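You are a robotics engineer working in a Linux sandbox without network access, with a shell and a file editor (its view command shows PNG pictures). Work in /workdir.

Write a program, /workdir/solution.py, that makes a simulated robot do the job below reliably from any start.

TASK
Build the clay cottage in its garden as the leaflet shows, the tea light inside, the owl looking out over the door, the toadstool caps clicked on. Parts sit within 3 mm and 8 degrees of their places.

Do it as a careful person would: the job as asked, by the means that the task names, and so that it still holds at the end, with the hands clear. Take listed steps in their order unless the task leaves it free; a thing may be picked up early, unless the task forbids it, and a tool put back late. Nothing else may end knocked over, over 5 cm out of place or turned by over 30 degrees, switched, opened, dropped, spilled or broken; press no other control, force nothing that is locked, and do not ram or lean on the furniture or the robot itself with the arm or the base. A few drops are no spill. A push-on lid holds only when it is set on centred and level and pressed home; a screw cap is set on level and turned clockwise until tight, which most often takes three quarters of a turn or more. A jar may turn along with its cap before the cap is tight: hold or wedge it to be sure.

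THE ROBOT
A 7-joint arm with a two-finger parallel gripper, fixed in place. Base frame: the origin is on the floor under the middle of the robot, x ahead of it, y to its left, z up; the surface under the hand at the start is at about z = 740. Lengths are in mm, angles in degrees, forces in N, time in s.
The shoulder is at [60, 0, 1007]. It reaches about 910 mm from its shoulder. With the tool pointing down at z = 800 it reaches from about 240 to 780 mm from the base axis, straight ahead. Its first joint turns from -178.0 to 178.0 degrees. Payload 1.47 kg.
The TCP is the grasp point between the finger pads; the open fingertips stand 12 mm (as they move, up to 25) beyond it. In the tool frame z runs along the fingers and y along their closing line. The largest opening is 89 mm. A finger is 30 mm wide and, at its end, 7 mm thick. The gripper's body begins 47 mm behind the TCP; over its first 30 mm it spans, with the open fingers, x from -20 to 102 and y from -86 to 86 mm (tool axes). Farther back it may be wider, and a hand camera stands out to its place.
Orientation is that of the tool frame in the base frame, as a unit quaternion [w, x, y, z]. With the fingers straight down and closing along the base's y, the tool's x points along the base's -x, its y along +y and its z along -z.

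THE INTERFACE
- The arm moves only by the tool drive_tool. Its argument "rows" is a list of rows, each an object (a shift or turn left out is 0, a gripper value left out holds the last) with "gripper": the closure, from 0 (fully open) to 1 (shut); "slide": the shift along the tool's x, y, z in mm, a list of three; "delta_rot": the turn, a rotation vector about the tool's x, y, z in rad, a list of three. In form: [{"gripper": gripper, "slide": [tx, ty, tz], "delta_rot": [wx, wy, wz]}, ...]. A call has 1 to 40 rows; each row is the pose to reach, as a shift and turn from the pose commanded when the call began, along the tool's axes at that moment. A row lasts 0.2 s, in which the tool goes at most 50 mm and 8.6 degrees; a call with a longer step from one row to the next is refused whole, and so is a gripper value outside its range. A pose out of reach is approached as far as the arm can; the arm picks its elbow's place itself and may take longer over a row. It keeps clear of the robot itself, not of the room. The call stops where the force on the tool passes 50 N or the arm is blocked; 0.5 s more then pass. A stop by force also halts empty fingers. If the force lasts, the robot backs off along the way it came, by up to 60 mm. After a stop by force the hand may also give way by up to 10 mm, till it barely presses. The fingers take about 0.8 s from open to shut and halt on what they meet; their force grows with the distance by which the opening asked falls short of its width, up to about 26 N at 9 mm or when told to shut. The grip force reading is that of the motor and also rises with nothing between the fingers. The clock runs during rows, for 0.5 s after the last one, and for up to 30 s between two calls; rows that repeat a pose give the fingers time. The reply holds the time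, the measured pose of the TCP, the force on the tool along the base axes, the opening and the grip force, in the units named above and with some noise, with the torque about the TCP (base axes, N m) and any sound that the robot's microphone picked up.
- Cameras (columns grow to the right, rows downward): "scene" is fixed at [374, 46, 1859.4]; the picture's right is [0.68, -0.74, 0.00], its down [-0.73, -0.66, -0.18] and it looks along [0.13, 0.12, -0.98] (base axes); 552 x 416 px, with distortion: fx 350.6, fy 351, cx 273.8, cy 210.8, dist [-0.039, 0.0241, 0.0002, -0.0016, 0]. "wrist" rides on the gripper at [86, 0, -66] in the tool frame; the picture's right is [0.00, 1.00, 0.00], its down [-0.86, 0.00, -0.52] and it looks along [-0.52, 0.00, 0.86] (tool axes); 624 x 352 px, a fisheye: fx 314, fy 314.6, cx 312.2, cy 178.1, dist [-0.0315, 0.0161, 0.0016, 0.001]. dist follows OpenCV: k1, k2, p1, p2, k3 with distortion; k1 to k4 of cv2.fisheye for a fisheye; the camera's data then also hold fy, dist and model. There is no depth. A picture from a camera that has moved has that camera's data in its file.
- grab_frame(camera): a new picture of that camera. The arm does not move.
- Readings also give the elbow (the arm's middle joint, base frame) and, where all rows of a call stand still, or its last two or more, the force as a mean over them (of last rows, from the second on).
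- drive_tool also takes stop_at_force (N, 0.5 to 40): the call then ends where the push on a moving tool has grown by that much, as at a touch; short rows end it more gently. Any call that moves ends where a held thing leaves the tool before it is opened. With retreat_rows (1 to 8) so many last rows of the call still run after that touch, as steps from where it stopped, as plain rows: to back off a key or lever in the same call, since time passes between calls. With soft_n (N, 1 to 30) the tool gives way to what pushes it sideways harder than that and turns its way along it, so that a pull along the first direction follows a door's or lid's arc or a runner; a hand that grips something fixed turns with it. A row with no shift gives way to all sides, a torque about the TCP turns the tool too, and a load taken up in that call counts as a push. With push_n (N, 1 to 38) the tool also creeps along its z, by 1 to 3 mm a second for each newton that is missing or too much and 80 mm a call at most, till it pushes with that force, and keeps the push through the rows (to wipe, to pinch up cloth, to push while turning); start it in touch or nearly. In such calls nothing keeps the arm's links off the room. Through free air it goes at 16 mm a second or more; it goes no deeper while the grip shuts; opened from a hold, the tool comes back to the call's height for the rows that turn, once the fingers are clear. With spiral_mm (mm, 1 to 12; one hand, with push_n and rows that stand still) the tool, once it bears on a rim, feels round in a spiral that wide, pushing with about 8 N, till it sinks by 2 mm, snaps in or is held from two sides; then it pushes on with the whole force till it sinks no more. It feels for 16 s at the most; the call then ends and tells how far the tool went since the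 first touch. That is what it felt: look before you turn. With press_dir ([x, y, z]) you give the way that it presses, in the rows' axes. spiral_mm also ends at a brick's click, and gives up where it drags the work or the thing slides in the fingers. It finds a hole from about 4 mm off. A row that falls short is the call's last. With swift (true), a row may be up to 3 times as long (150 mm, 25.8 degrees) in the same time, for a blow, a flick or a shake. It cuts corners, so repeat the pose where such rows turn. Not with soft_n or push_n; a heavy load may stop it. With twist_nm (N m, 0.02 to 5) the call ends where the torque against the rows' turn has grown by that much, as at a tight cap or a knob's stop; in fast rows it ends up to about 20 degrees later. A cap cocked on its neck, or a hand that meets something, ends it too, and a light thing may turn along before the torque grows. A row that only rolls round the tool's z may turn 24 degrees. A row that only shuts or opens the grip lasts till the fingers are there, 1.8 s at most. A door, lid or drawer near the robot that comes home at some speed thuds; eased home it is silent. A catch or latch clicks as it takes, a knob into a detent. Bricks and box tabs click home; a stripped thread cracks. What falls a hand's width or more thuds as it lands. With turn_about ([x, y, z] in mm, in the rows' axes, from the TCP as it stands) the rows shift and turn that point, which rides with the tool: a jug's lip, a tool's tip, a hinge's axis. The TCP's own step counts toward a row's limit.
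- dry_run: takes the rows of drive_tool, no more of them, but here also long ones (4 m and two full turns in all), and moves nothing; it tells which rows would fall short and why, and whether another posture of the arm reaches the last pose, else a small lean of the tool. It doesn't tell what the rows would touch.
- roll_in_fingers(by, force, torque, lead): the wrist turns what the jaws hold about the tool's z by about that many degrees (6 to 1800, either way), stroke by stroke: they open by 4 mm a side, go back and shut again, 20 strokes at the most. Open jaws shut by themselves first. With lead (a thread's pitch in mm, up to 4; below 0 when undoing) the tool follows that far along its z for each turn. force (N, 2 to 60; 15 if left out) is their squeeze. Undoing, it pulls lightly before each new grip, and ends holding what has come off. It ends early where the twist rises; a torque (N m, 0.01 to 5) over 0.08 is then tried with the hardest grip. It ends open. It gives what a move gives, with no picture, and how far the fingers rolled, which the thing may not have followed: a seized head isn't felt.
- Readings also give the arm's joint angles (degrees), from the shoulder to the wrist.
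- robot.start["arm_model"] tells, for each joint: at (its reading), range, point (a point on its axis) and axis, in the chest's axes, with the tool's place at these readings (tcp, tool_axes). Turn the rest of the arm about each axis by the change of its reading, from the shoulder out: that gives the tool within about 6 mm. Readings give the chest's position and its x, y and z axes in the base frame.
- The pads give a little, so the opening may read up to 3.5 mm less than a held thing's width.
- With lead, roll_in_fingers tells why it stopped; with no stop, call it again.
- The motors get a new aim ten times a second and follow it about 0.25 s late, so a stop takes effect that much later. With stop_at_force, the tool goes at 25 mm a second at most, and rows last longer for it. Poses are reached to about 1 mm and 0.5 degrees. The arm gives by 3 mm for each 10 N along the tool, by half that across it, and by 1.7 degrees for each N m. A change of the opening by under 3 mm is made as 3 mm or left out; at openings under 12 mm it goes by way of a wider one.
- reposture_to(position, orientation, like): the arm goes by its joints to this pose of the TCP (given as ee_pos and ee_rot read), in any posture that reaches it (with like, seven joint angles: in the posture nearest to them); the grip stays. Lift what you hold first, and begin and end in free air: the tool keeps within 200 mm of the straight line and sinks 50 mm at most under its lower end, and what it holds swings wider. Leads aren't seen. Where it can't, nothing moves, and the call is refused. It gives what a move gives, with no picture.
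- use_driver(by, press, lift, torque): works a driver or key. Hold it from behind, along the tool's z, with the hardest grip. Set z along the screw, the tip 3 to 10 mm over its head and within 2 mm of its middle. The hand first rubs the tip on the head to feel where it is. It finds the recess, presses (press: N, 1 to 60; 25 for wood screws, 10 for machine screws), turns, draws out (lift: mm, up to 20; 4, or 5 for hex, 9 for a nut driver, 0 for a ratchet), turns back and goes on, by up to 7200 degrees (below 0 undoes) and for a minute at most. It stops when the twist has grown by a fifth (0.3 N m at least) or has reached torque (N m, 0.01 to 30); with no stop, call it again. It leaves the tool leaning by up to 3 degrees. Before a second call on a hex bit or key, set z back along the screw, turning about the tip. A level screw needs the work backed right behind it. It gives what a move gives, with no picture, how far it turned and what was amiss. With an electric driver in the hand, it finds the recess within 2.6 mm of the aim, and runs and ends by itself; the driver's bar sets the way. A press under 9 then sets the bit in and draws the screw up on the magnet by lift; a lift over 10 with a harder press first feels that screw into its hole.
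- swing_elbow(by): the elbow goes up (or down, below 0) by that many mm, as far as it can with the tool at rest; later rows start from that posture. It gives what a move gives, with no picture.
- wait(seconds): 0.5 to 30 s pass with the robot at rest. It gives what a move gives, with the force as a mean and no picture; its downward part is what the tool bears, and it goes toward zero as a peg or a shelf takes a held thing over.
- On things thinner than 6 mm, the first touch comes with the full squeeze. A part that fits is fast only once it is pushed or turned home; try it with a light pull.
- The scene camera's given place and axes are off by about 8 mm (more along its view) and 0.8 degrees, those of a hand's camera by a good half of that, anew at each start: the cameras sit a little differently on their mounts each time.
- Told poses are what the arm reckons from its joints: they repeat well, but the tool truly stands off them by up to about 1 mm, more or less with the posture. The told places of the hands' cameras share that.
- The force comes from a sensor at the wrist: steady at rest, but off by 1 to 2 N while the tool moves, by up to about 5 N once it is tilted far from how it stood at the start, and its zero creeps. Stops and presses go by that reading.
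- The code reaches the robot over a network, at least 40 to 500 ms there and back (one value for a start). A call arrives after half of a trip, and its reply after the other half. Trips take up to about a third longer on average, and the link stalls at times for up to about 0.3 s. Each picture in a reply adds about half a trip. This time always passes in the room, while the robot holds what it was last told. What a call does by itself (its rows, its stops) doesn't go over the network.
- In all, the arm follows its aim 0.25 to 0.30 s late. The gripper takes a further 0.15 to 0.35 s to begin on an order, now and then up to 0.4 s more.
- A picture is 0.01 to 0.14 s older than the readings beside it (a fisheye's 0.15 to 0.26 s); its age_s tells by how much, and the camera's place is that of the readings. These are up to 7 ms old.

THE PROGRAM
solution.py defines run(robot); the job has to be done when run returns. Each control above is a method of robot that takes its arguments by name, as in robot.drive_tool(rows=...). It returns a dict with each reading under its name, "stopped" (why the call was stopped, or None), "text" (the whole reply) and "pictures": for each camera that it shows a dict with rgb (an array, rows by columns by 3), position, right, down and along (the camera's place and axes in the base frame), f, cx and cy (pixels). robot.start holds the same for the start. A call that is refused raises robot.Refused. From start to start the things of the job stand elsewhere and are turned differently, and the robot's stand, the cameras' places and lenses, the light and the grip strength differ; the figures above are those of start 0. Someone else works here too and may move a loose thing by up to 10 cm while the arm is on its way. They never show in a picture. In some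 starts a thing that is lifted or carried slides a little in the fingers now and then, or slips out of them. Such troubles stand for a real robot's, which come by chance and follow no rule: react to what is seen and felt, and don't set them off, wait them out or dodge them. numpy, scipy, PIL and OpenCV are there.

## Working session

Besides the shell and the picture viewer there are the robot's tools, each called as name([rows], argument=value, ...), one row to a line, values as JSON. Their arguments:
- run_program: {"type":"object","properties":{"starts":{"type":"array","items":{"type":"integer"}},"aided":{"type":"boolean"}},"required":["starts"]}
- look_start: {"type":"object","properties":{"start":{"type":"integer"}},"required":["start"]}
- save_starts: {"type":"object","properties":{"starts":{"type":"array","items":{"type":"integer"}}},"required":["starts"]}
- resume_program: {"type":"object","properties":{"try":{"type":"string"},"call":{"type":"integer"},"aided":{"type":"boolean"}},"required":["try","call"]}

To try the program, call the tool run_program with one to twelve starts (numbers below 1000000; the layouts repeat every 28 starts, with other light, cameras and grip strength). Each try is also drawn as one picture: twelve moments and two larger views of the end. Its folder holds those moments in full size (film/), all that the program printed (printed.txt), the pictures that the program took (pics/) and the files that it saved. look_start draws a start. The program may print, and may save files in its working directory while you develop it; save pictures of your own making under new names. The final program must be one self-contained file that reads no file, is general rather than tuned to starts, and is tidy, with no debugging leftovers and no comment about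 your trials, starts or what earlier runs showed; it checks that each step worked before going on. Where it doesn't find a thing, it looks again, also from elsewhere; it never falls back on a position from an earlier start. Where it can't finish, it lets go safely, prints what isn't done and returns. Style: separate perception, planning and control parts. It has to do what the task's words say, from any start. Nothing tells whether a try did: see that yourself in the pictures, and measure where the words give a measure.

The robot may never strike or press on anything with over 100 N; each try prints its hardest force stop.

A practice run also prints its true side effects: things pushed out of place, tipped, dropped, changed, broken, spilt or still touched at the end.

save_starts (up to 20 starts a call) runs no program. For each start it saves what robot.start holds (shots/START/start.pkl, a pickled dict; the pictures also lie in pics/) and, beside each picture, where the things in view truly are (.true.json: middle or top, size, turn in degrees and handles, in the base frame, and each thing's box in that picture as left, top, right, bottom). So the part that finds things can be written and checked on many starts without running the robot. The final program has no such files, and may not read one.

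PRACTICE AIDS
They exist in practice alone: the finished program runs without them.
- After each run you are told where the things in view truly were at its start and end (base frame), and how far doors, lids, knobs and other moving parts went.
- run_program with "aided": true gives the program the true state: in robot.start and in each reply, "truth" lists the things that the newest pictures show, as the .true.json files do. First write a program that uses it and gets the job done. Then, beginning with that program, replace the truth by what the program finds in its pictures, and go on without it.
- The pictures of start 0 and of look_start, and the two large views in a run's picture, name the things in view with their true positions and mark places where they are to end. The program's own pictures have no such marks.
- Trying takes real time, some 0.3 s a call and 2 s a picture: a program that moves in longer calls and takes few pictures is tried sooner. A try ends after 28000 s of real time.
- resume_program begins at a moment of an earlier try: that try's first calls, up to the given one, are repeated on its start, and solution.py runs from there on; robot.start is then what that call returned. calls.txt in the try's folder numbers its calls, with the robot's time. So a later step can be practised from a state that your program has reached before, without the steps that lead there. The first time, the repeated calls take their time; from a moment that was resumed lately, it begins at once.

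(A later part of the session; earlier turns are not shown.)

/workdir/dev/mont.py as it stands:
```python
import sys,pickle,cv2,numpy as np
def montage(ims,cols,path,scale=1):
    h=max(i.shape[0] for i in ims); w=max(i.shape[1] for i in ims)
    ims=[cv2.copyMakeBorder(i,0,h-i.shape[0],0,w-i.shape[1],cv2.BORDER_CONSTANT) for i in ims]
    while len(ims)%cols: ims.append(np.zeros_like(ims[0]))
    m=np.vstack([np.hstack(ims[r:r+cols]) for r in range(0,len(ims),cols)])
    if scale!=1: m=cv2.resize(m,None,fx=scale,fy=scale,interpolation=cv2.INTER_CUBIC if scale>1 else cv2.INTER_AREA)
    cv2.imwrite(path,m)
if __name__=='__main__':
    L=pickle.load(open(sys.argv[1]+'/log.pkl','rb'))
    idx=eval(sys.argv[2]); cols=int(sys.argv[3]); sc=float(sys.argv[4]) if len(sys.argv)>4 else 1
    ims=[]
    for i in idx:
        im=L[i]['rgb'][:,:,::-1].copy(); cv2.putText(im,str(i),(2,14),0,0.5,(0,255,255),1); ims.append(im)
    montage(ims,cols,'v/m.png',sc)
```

```bash
cd /workdir; python3 -c "
import pickle,numpy as np
L=pickle.load(open('runs/005_start20/log.pkl','rb'))
print([(i,p['name']) for i,p in enumerate(L)])
"; python3 dev/mont.py runs/005_start20 "range(11,23)" 3
```

```text
[(0, 'plate'), (1, 'plate'), (2, 'plate'), (3, 'plate'), (4, 'plate'), (5, 'plate'), (6, 'plate'), (7, 'plate'), (8, 'plate'), (9, 'plate'), (10, 'plate'), (11, 'rack'), (12, 'rack'), (13, 'rack'), (14, 'rack'), (15, 'rack'), (16, 'rack'), (17, 'rack'), (18, 'rack'), (19, 'door'), (20, 'door'), (21, 'door'), (22, 'door'), (23, 'roof'), (24, 'roof'), (25, 'roof'), (26, 'roof'), (27, 'roof'), (28, 'roof'), (29, 'chimney'), (30, 'chimney'), (31, 'chimney'), (32, 'owl'), (33, 'owl'), (34, 'owl'), (35, 'owl'), (36, 'tea'), (37, 'tea'), (38, 'tea'), (39, 'cap'), (40, 'fence'), (41, 'fence'), (42, 'fence'),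 (43, 'pot'), (44, 'pot'), (45, 'pot'), (46, 'large fir tier'), (47, 'large fir tier'), (48, 'large fir tier'), (49, 'small fir tier'), (50, 'small fir tier'), (51, 'small fir tier')]
```

View /workdir/v/m.png

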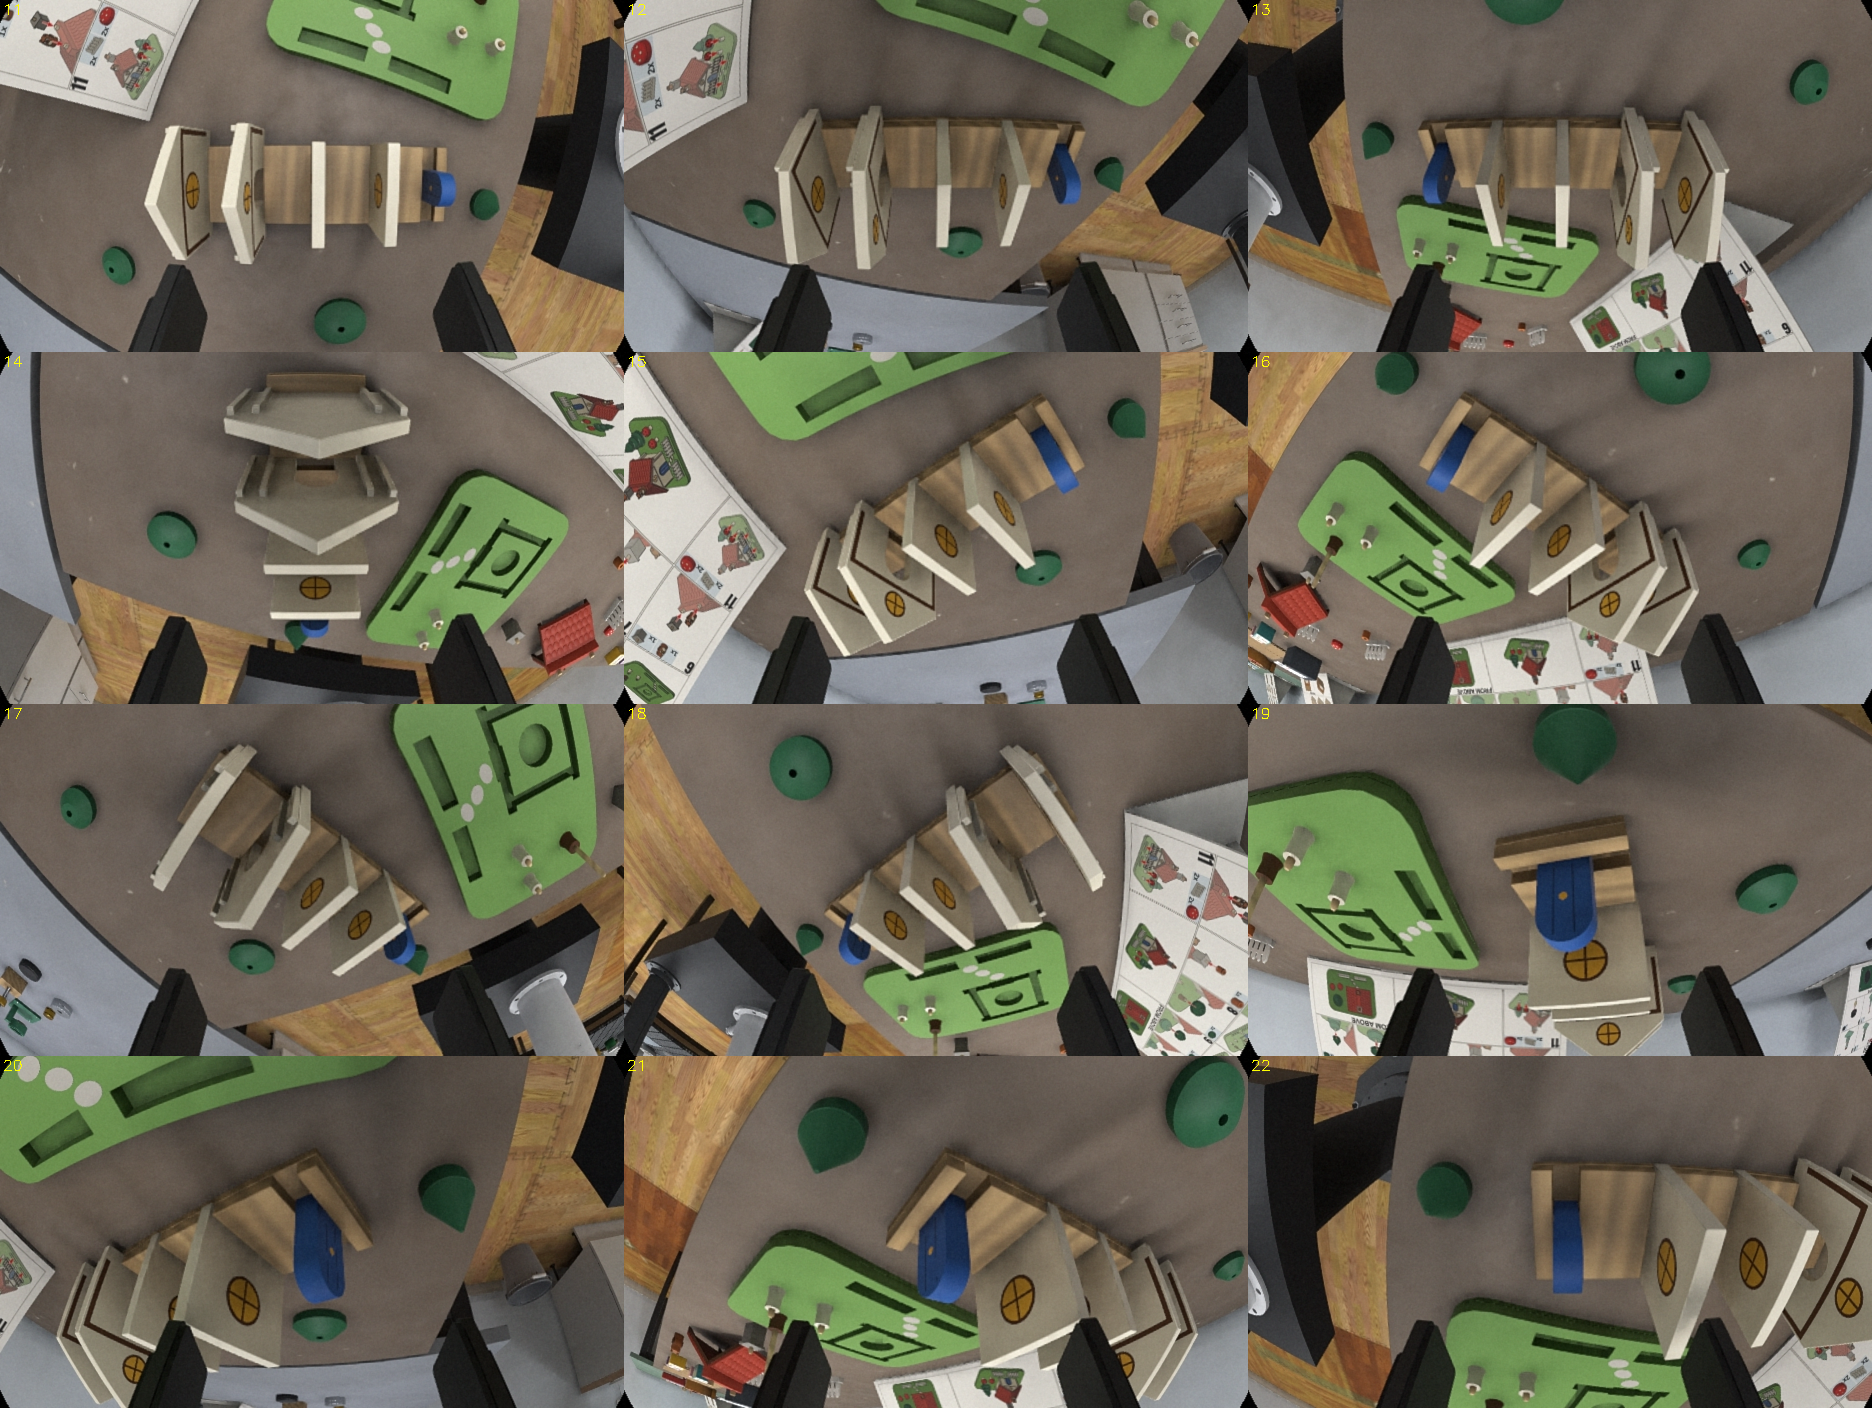

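```bash
cd /workdir; python3 - <<'EOF'
import sys; sys.path.insert(0,'dev')
from mont import *
L=pickle.load(open('runs/005_start20/log.pkl','rb'))
ims=[]
for i in range(29,52):
    im=L[i]['rgb'][178-65:178+75,312-75:312+75,::-1].copy()
    im=cv2.resize(im,None,fx=2,fy=2,interpolation=cv2.INTER_CUBIC)
    im=(255*(im/255.)**0.75).astype(np.uint8)
    cv2.putText(im,str(i),(2,14),0,0.5,(0,255,255),1); ims.append(im)
montage(ims,6,'v/m.png')
ims=[]
for i in range(23,29):
    im=L[i]['rgb'][20:330,312-155:312+155,::-1].copy()
    im=cv2.resize(im,None,fx=1.8,fy=1.8,interpolation=cv2.INTER_CUBIC)
    im=(255*(im/255.)**0.7).astype(np.uint8)
    cv2.putText(im,str(i),(2,14),0,0.5,(0,255,255),1); ims.append(im)
montage(ims,3,'v/m2.png')
EOF
```

```text
(no output)
```

View /workdir/v/m.png

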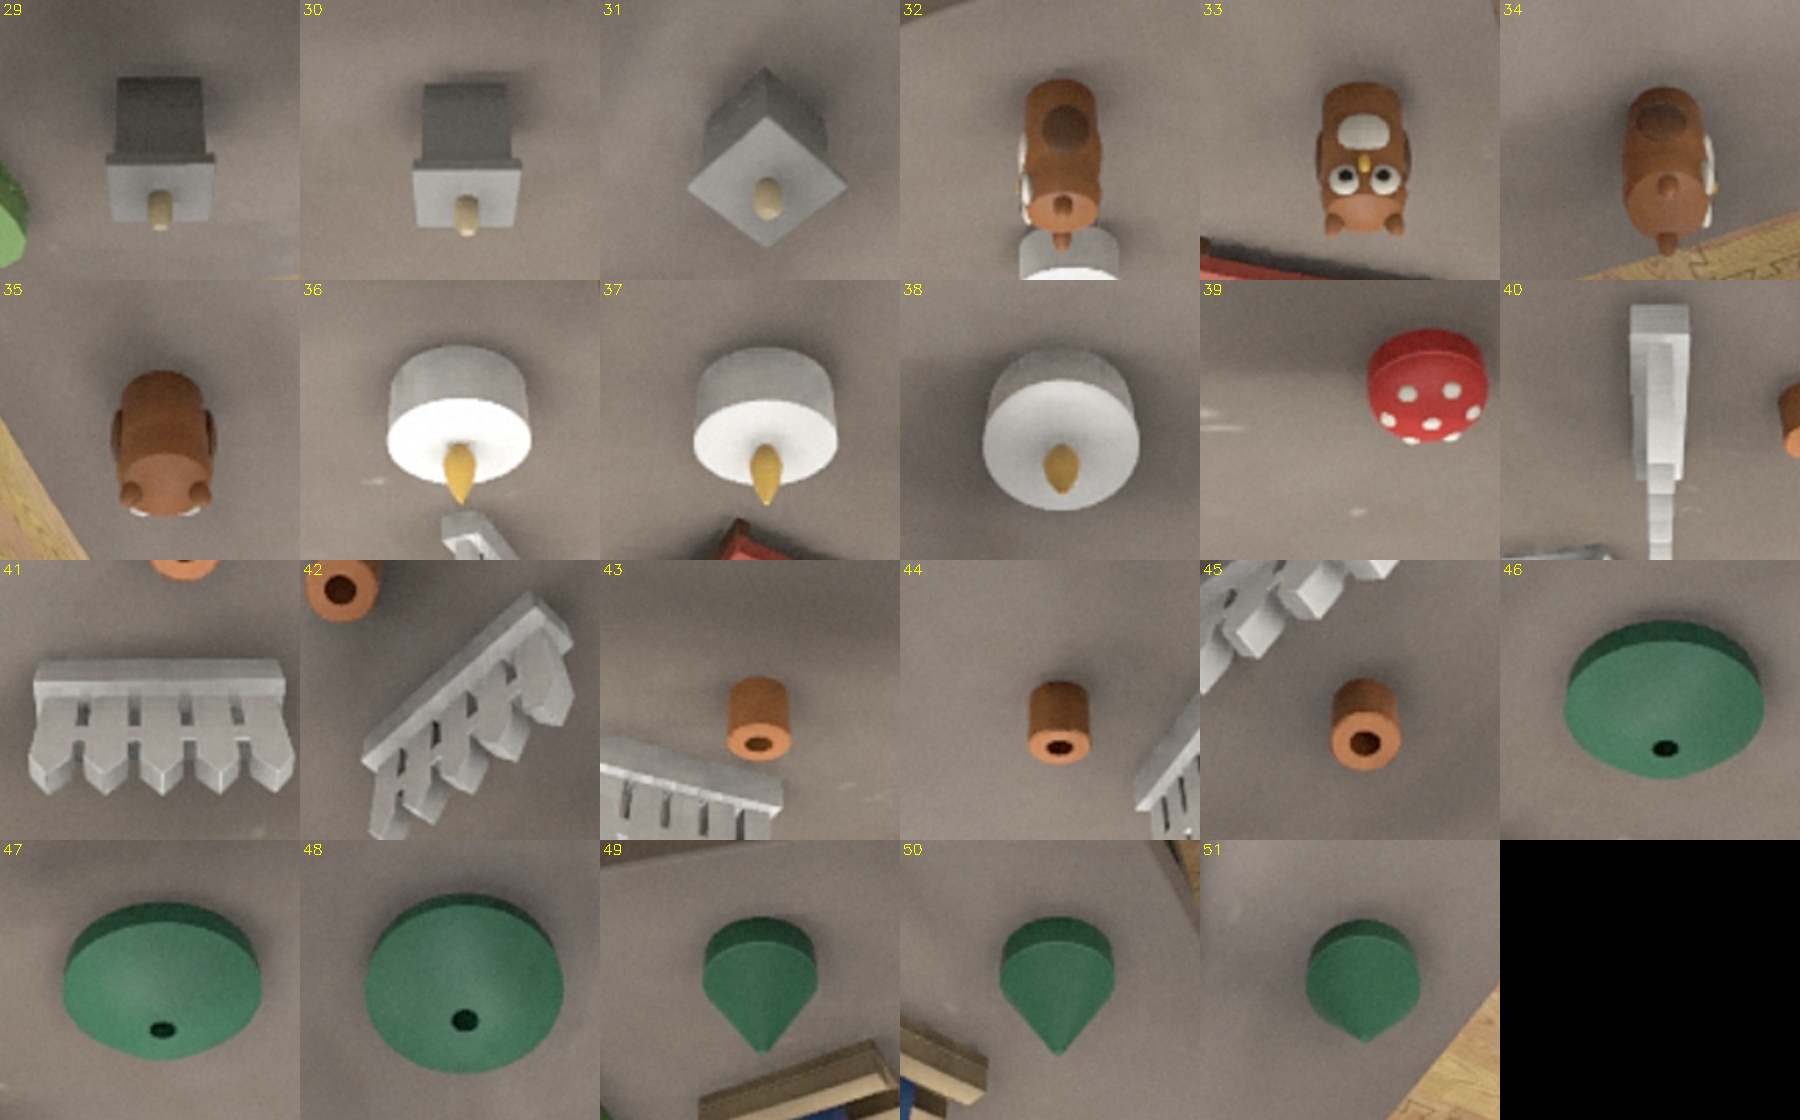

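View /workdir/v/m2.png

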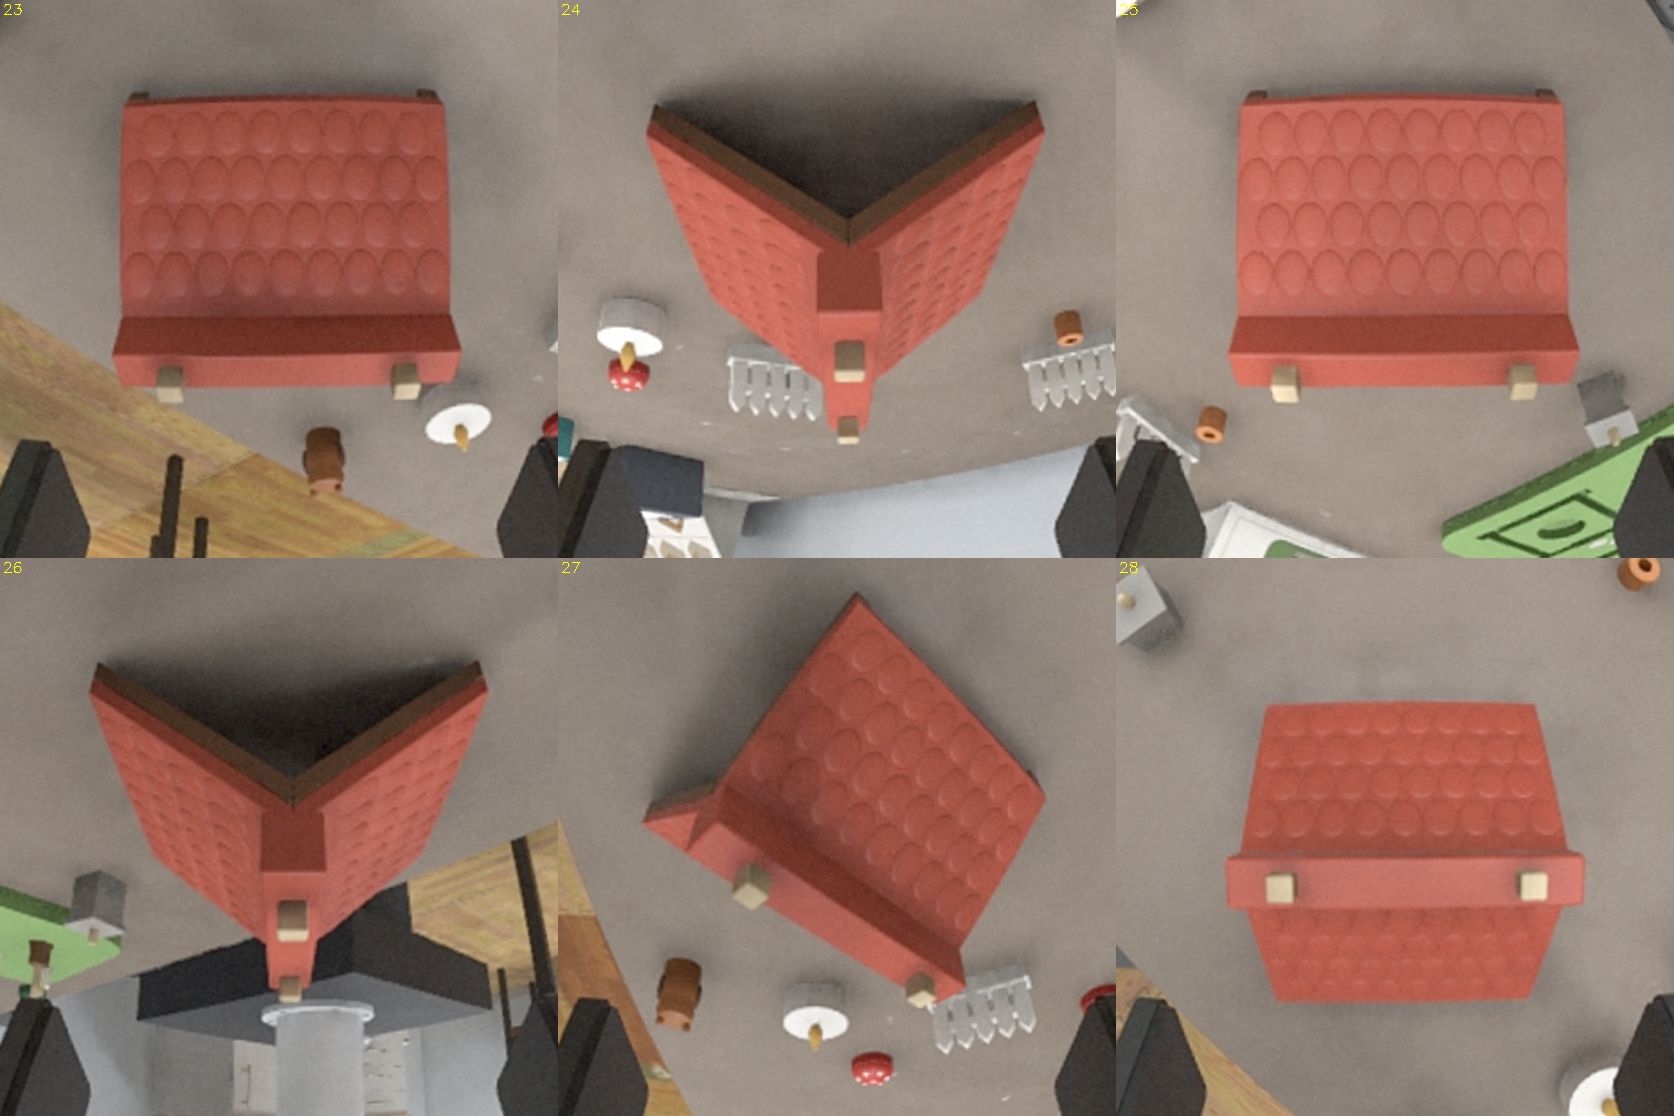

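```bash
cd /workdir; mkdir -p src; cat > src/a_geometry.py <<'EOF'
"""Builds the clay cottage night light in its garden, in the order of the leaflet."""
import itertools
from dataclasses import dataclass

import cv2
import numpy as np
from scipy import ndimage
from scipy.spatial import ConvexHull
from scipy.spatial.transform import Rotation

# ======================================================================================
# Geometry. Poses are 4 x 4 matrices; lengths are in mm and angles in degrees.
# ======================================================================================

TABLE_Z = 740.0


def shift(x=0.0, y=0.0, z=0.0):
    pose = np.eye(4)
    pose[:3, 3] = x, y, z
    return pose


def turn(x=0.0, y=0.0, z=0.0):
    """The pose of a rotation vector."""
    pose = np.eye(4)
    pose[:3, :3] = Rotation.from_rotvec([x, y, z], degrees=True).as_matrix()
    return pose


def step(delta):
    """The pose of a shift (first three numbers) and a rotation vector (last three)."""
    return shift(*delta[:3]) @ turn(*delta[3:])


def difference(a, b):
    """The six numbers for which a @ step(...) is b."""
    relative = inverse(a) @ b
    return np.r_[relative[:3, 3], Rotation.from_matrix(relative[:3, :3]).as_rotvec(degrees=True)]


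def inverse(pose):
    result = np.eye(4)
    result[:3, :3] = pose[:3, :3].T
    result[:3, 3] = -pose[:3, :3].T @ pose[:3, 3]
    return result


def apply(pose, points):
    return np.asarray(points, float) @ pose[:3, :3].T + pose[:3, 3]


def on_table(x, y, yaw=0.0):
    return shift(x, y, TABLE_Z) @ turn(z=yaw)


def yaw_of(pose):
    return np.degrees(np.arctan2(pose[1, 0] - pose[0, 1], pose[0, 0] + pose[1, 1]))


def tilt_of(pose):
    return np.degrees(np.arccos(np.clip(pose[2, 2], -1, 1)))


def wrap(angle):
    return (angle + 180) % 360 - 180


def unit(vectors):
    return vectors / (np.linalg.norm(vectors, axis=-1, keepdims=True) + 1e-12)


def box(x, y, z):
    """The corners of a box; each argument is a pair of limits, or a width about zero."""
    return np.array(list(itertools.product(*[v if np.ndim(v) else (-v / 2, v / 2) for v in (x, y, z)])), float)


def lathe(profile, at=(0, 0), sides=24):
    """The points of a solid turned about z, from pairs of diameter and height."""
    angles = np.arange(sides) * 2 * np.pi / sides
    return np.array([(at[0] + d / 2 * np.cos(a), at[1] + d / 2 * np.sin(a), z) for d, z in profile for a in angles])


def slab(outline, y):
    """The points of an outline in x and z, drawn out between two values of y."""
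    return np.array([(x, side, z) for x, z in outline for side in y], float)


def oval(middle, size):
    """The points of an ellipsoid."""
    ball = lathe([(np.cos(a), np.sin(a) / 2) for a in np.radians([-80, -55, -28, 0, 28, 55, 80])], sides=14)
    return ball * size + middle


class Shape:
    """A union of coloured convex solids, each given by its corner points."""

    CREASE = np.cos(np.radians(32))

    def __init__(self, *solids, spacing=2.0):
        planes, colours, samples = [], [], []
        for points, colour in solids:
            hull = ConvexHull(points)
            _, first = np.unique(hull.equations.round(4), axis=0, return_index=True)
            planes.append(hull.equations[first])
            colours += [colour] * len(first)
            samples += self._edge_samples(hull, spacing)
        self.first_plane = np.cumsum([0] + [len(p) for p in planes[:-1]])
        self.solid_of = np.repeat(np.arange(len(planes)), [len(p) for p in planes])
        self.planes = np.vstack(planes)
        self.colours = np.array(colours, float)
        self.points, self.tangents, self.left, self.right = np.array(samples).transpose(1, 0, 2)
        self.corners = np.vstack([points for points, _ in solids])
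        self.low, self.high = self.corners.min(0), self.corners.max(0)
        self.middle = (self.low + self.high) / 2
        self.radius = np.linalg.norm(self.corners - self.middle, axis=1).max()

    @staticmethod
    def _edge_samples(hull, spacing):
        samples = []
        normals = hull.equations[:, :3]
        for facet, corners in enumerate(hull.simplices):
            for k, other in enumerate(hull.neighbors[facet]):
                if other > facet and normals[facet] @ normals[other] < 0.9999:
                    a, b = hull.points[np.delete(corners, k)]
                    count = max(1, round(np.linalg.norm(b - a) / spacing))
                    samples += [(a + (b - a) * (i + 0.5) / count, unit(b - a), normals[facet], normals[other])
                                for i in range(count)]
        return samples

    def edges_from(self, eye):
        """Points and tangents of the creases and outlines that face an eye."""
        sight = eye - self.points
        left, right = (sight * self.left).sum(1) > 0, (sight * self.right).sum(1) > 0
        keep = (left != right) | (left & ((self.left * self.right).sum(1) < self.CREASE))
        return self.points[keep], self.tangents[keep]

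    def cast(self, eye, rays):
        """For each ray from an eye, the distance to the first face that it meets and that face."""
        slope = rays @ self.planes[:, :3].T
        slope[slope == 0] = 1e-12
        reach = -(self.planes[:, :3] @ eye + self.planes[:, 3]) / slope
        entering = np.where(slope < 0, reach, -np.inf)
        enter = np.maximum.reduceat(entering, self.first_plane, axis=1)
        leave = np.minimum.reduceat(np.where(slope > 0, reach, np.inf), self.first_plane, axis=1)
        enter[(enter > leave) | (enter < 0)] = np.inf
        solid = enter.argmin(1)
        return enter.min(1), np.where(self.solid_of == solid[:, None], entering, -np.inf).argmax(1)

    def distance(self, points):
        """How far each point is outside the shape, at least; below zero inside."""
        outside = points @ self.planes[:, :3].T + self.planes[:, 3]
        return np.maximum.reduceat(outside, self.first_plane, axis=1).min(1)

EOF
cat > dev/cam_tmp.py <<'EOF'
MOUNT=np.eye(4); MOUNT[:3,:3]=np.array([[0,1,0],[-0.8551,0,-0.5185],[-0.5185,0,0.8551]]).T; MOUNT[:3,3]=86.5,0,-66.2
class View:
    def __init__(self, picture, correction=np.eye(4)):
        self.rgb = picture["rgb"]
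        self.told = np.eye(4)
        axes = np.array([picture["right"], picture["down"], picture["along"]], float).T
        self.told[:3, :3] = Rotation.from_matrix(axes).as_matrix()
        self.told[:3, 3] = picture["position"]
        self.pose = self.told @ correction
        self.focal = np.array([picture["f"], picture.get("fy", picture["f"])])
        self.centre = np.array([picture["cx"], picture["cy"]])
        self.dist=np.array(picture['dist'])
    def project(self, points):
        p = apply(inverse(self.pose), points)
        r = np.hypot(p[..., 0], p[..., 1]) + 1e-9
        a = np.arctan2(r, p[..., 2])
        a = a * np.polyval(np.r_[self.dist[::-1], 1], a * a)
        return p[..., :2] * (a / r)[..., None] * self.focal + self.centre
EOF
python3 - <<'EOF'
import pickle
exec(open('src/a_geometry.py').read()); exec(open('dev/cam_tmp.py').read())
L=pickle.load(open('runs/005_start20/log.pkl','rb'))
P=on_table(470,15,-178)
xs,ys=np.meshgrid(np.arange(-135,135,.2),np.arange(100,-100,-.2))
G=apply(P,np.dstack([xs,ys,xs*0+12]))
v=View(L[0]); uv=v.project(G).astype(np.float32)
im=cv2.remap(v.rgb[:,:,::-1],uv[...,0],uv[...,1],cv2.INTER_CUBIC)
for x in range(-130,131,10):
    u=int((x+135)*5); cv2.line(im,(u,0),(u,8),(255,255,255)); cv2.putText(im,str(x),(u-12,20),0,.35,(0,255,255))
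    for y in range(-90,91,10): cv2.circle(im,(u,int((100-y)*5)),1,(255,255,255),-1)
for y in range(-90,91,10): cv2.putText(im,str(y),(0,int((100-y)*5)+4),0,.35,(0,255,255))
cv2.imwrite('v/m.png',im)
EOF
```

```text
(no output)
```

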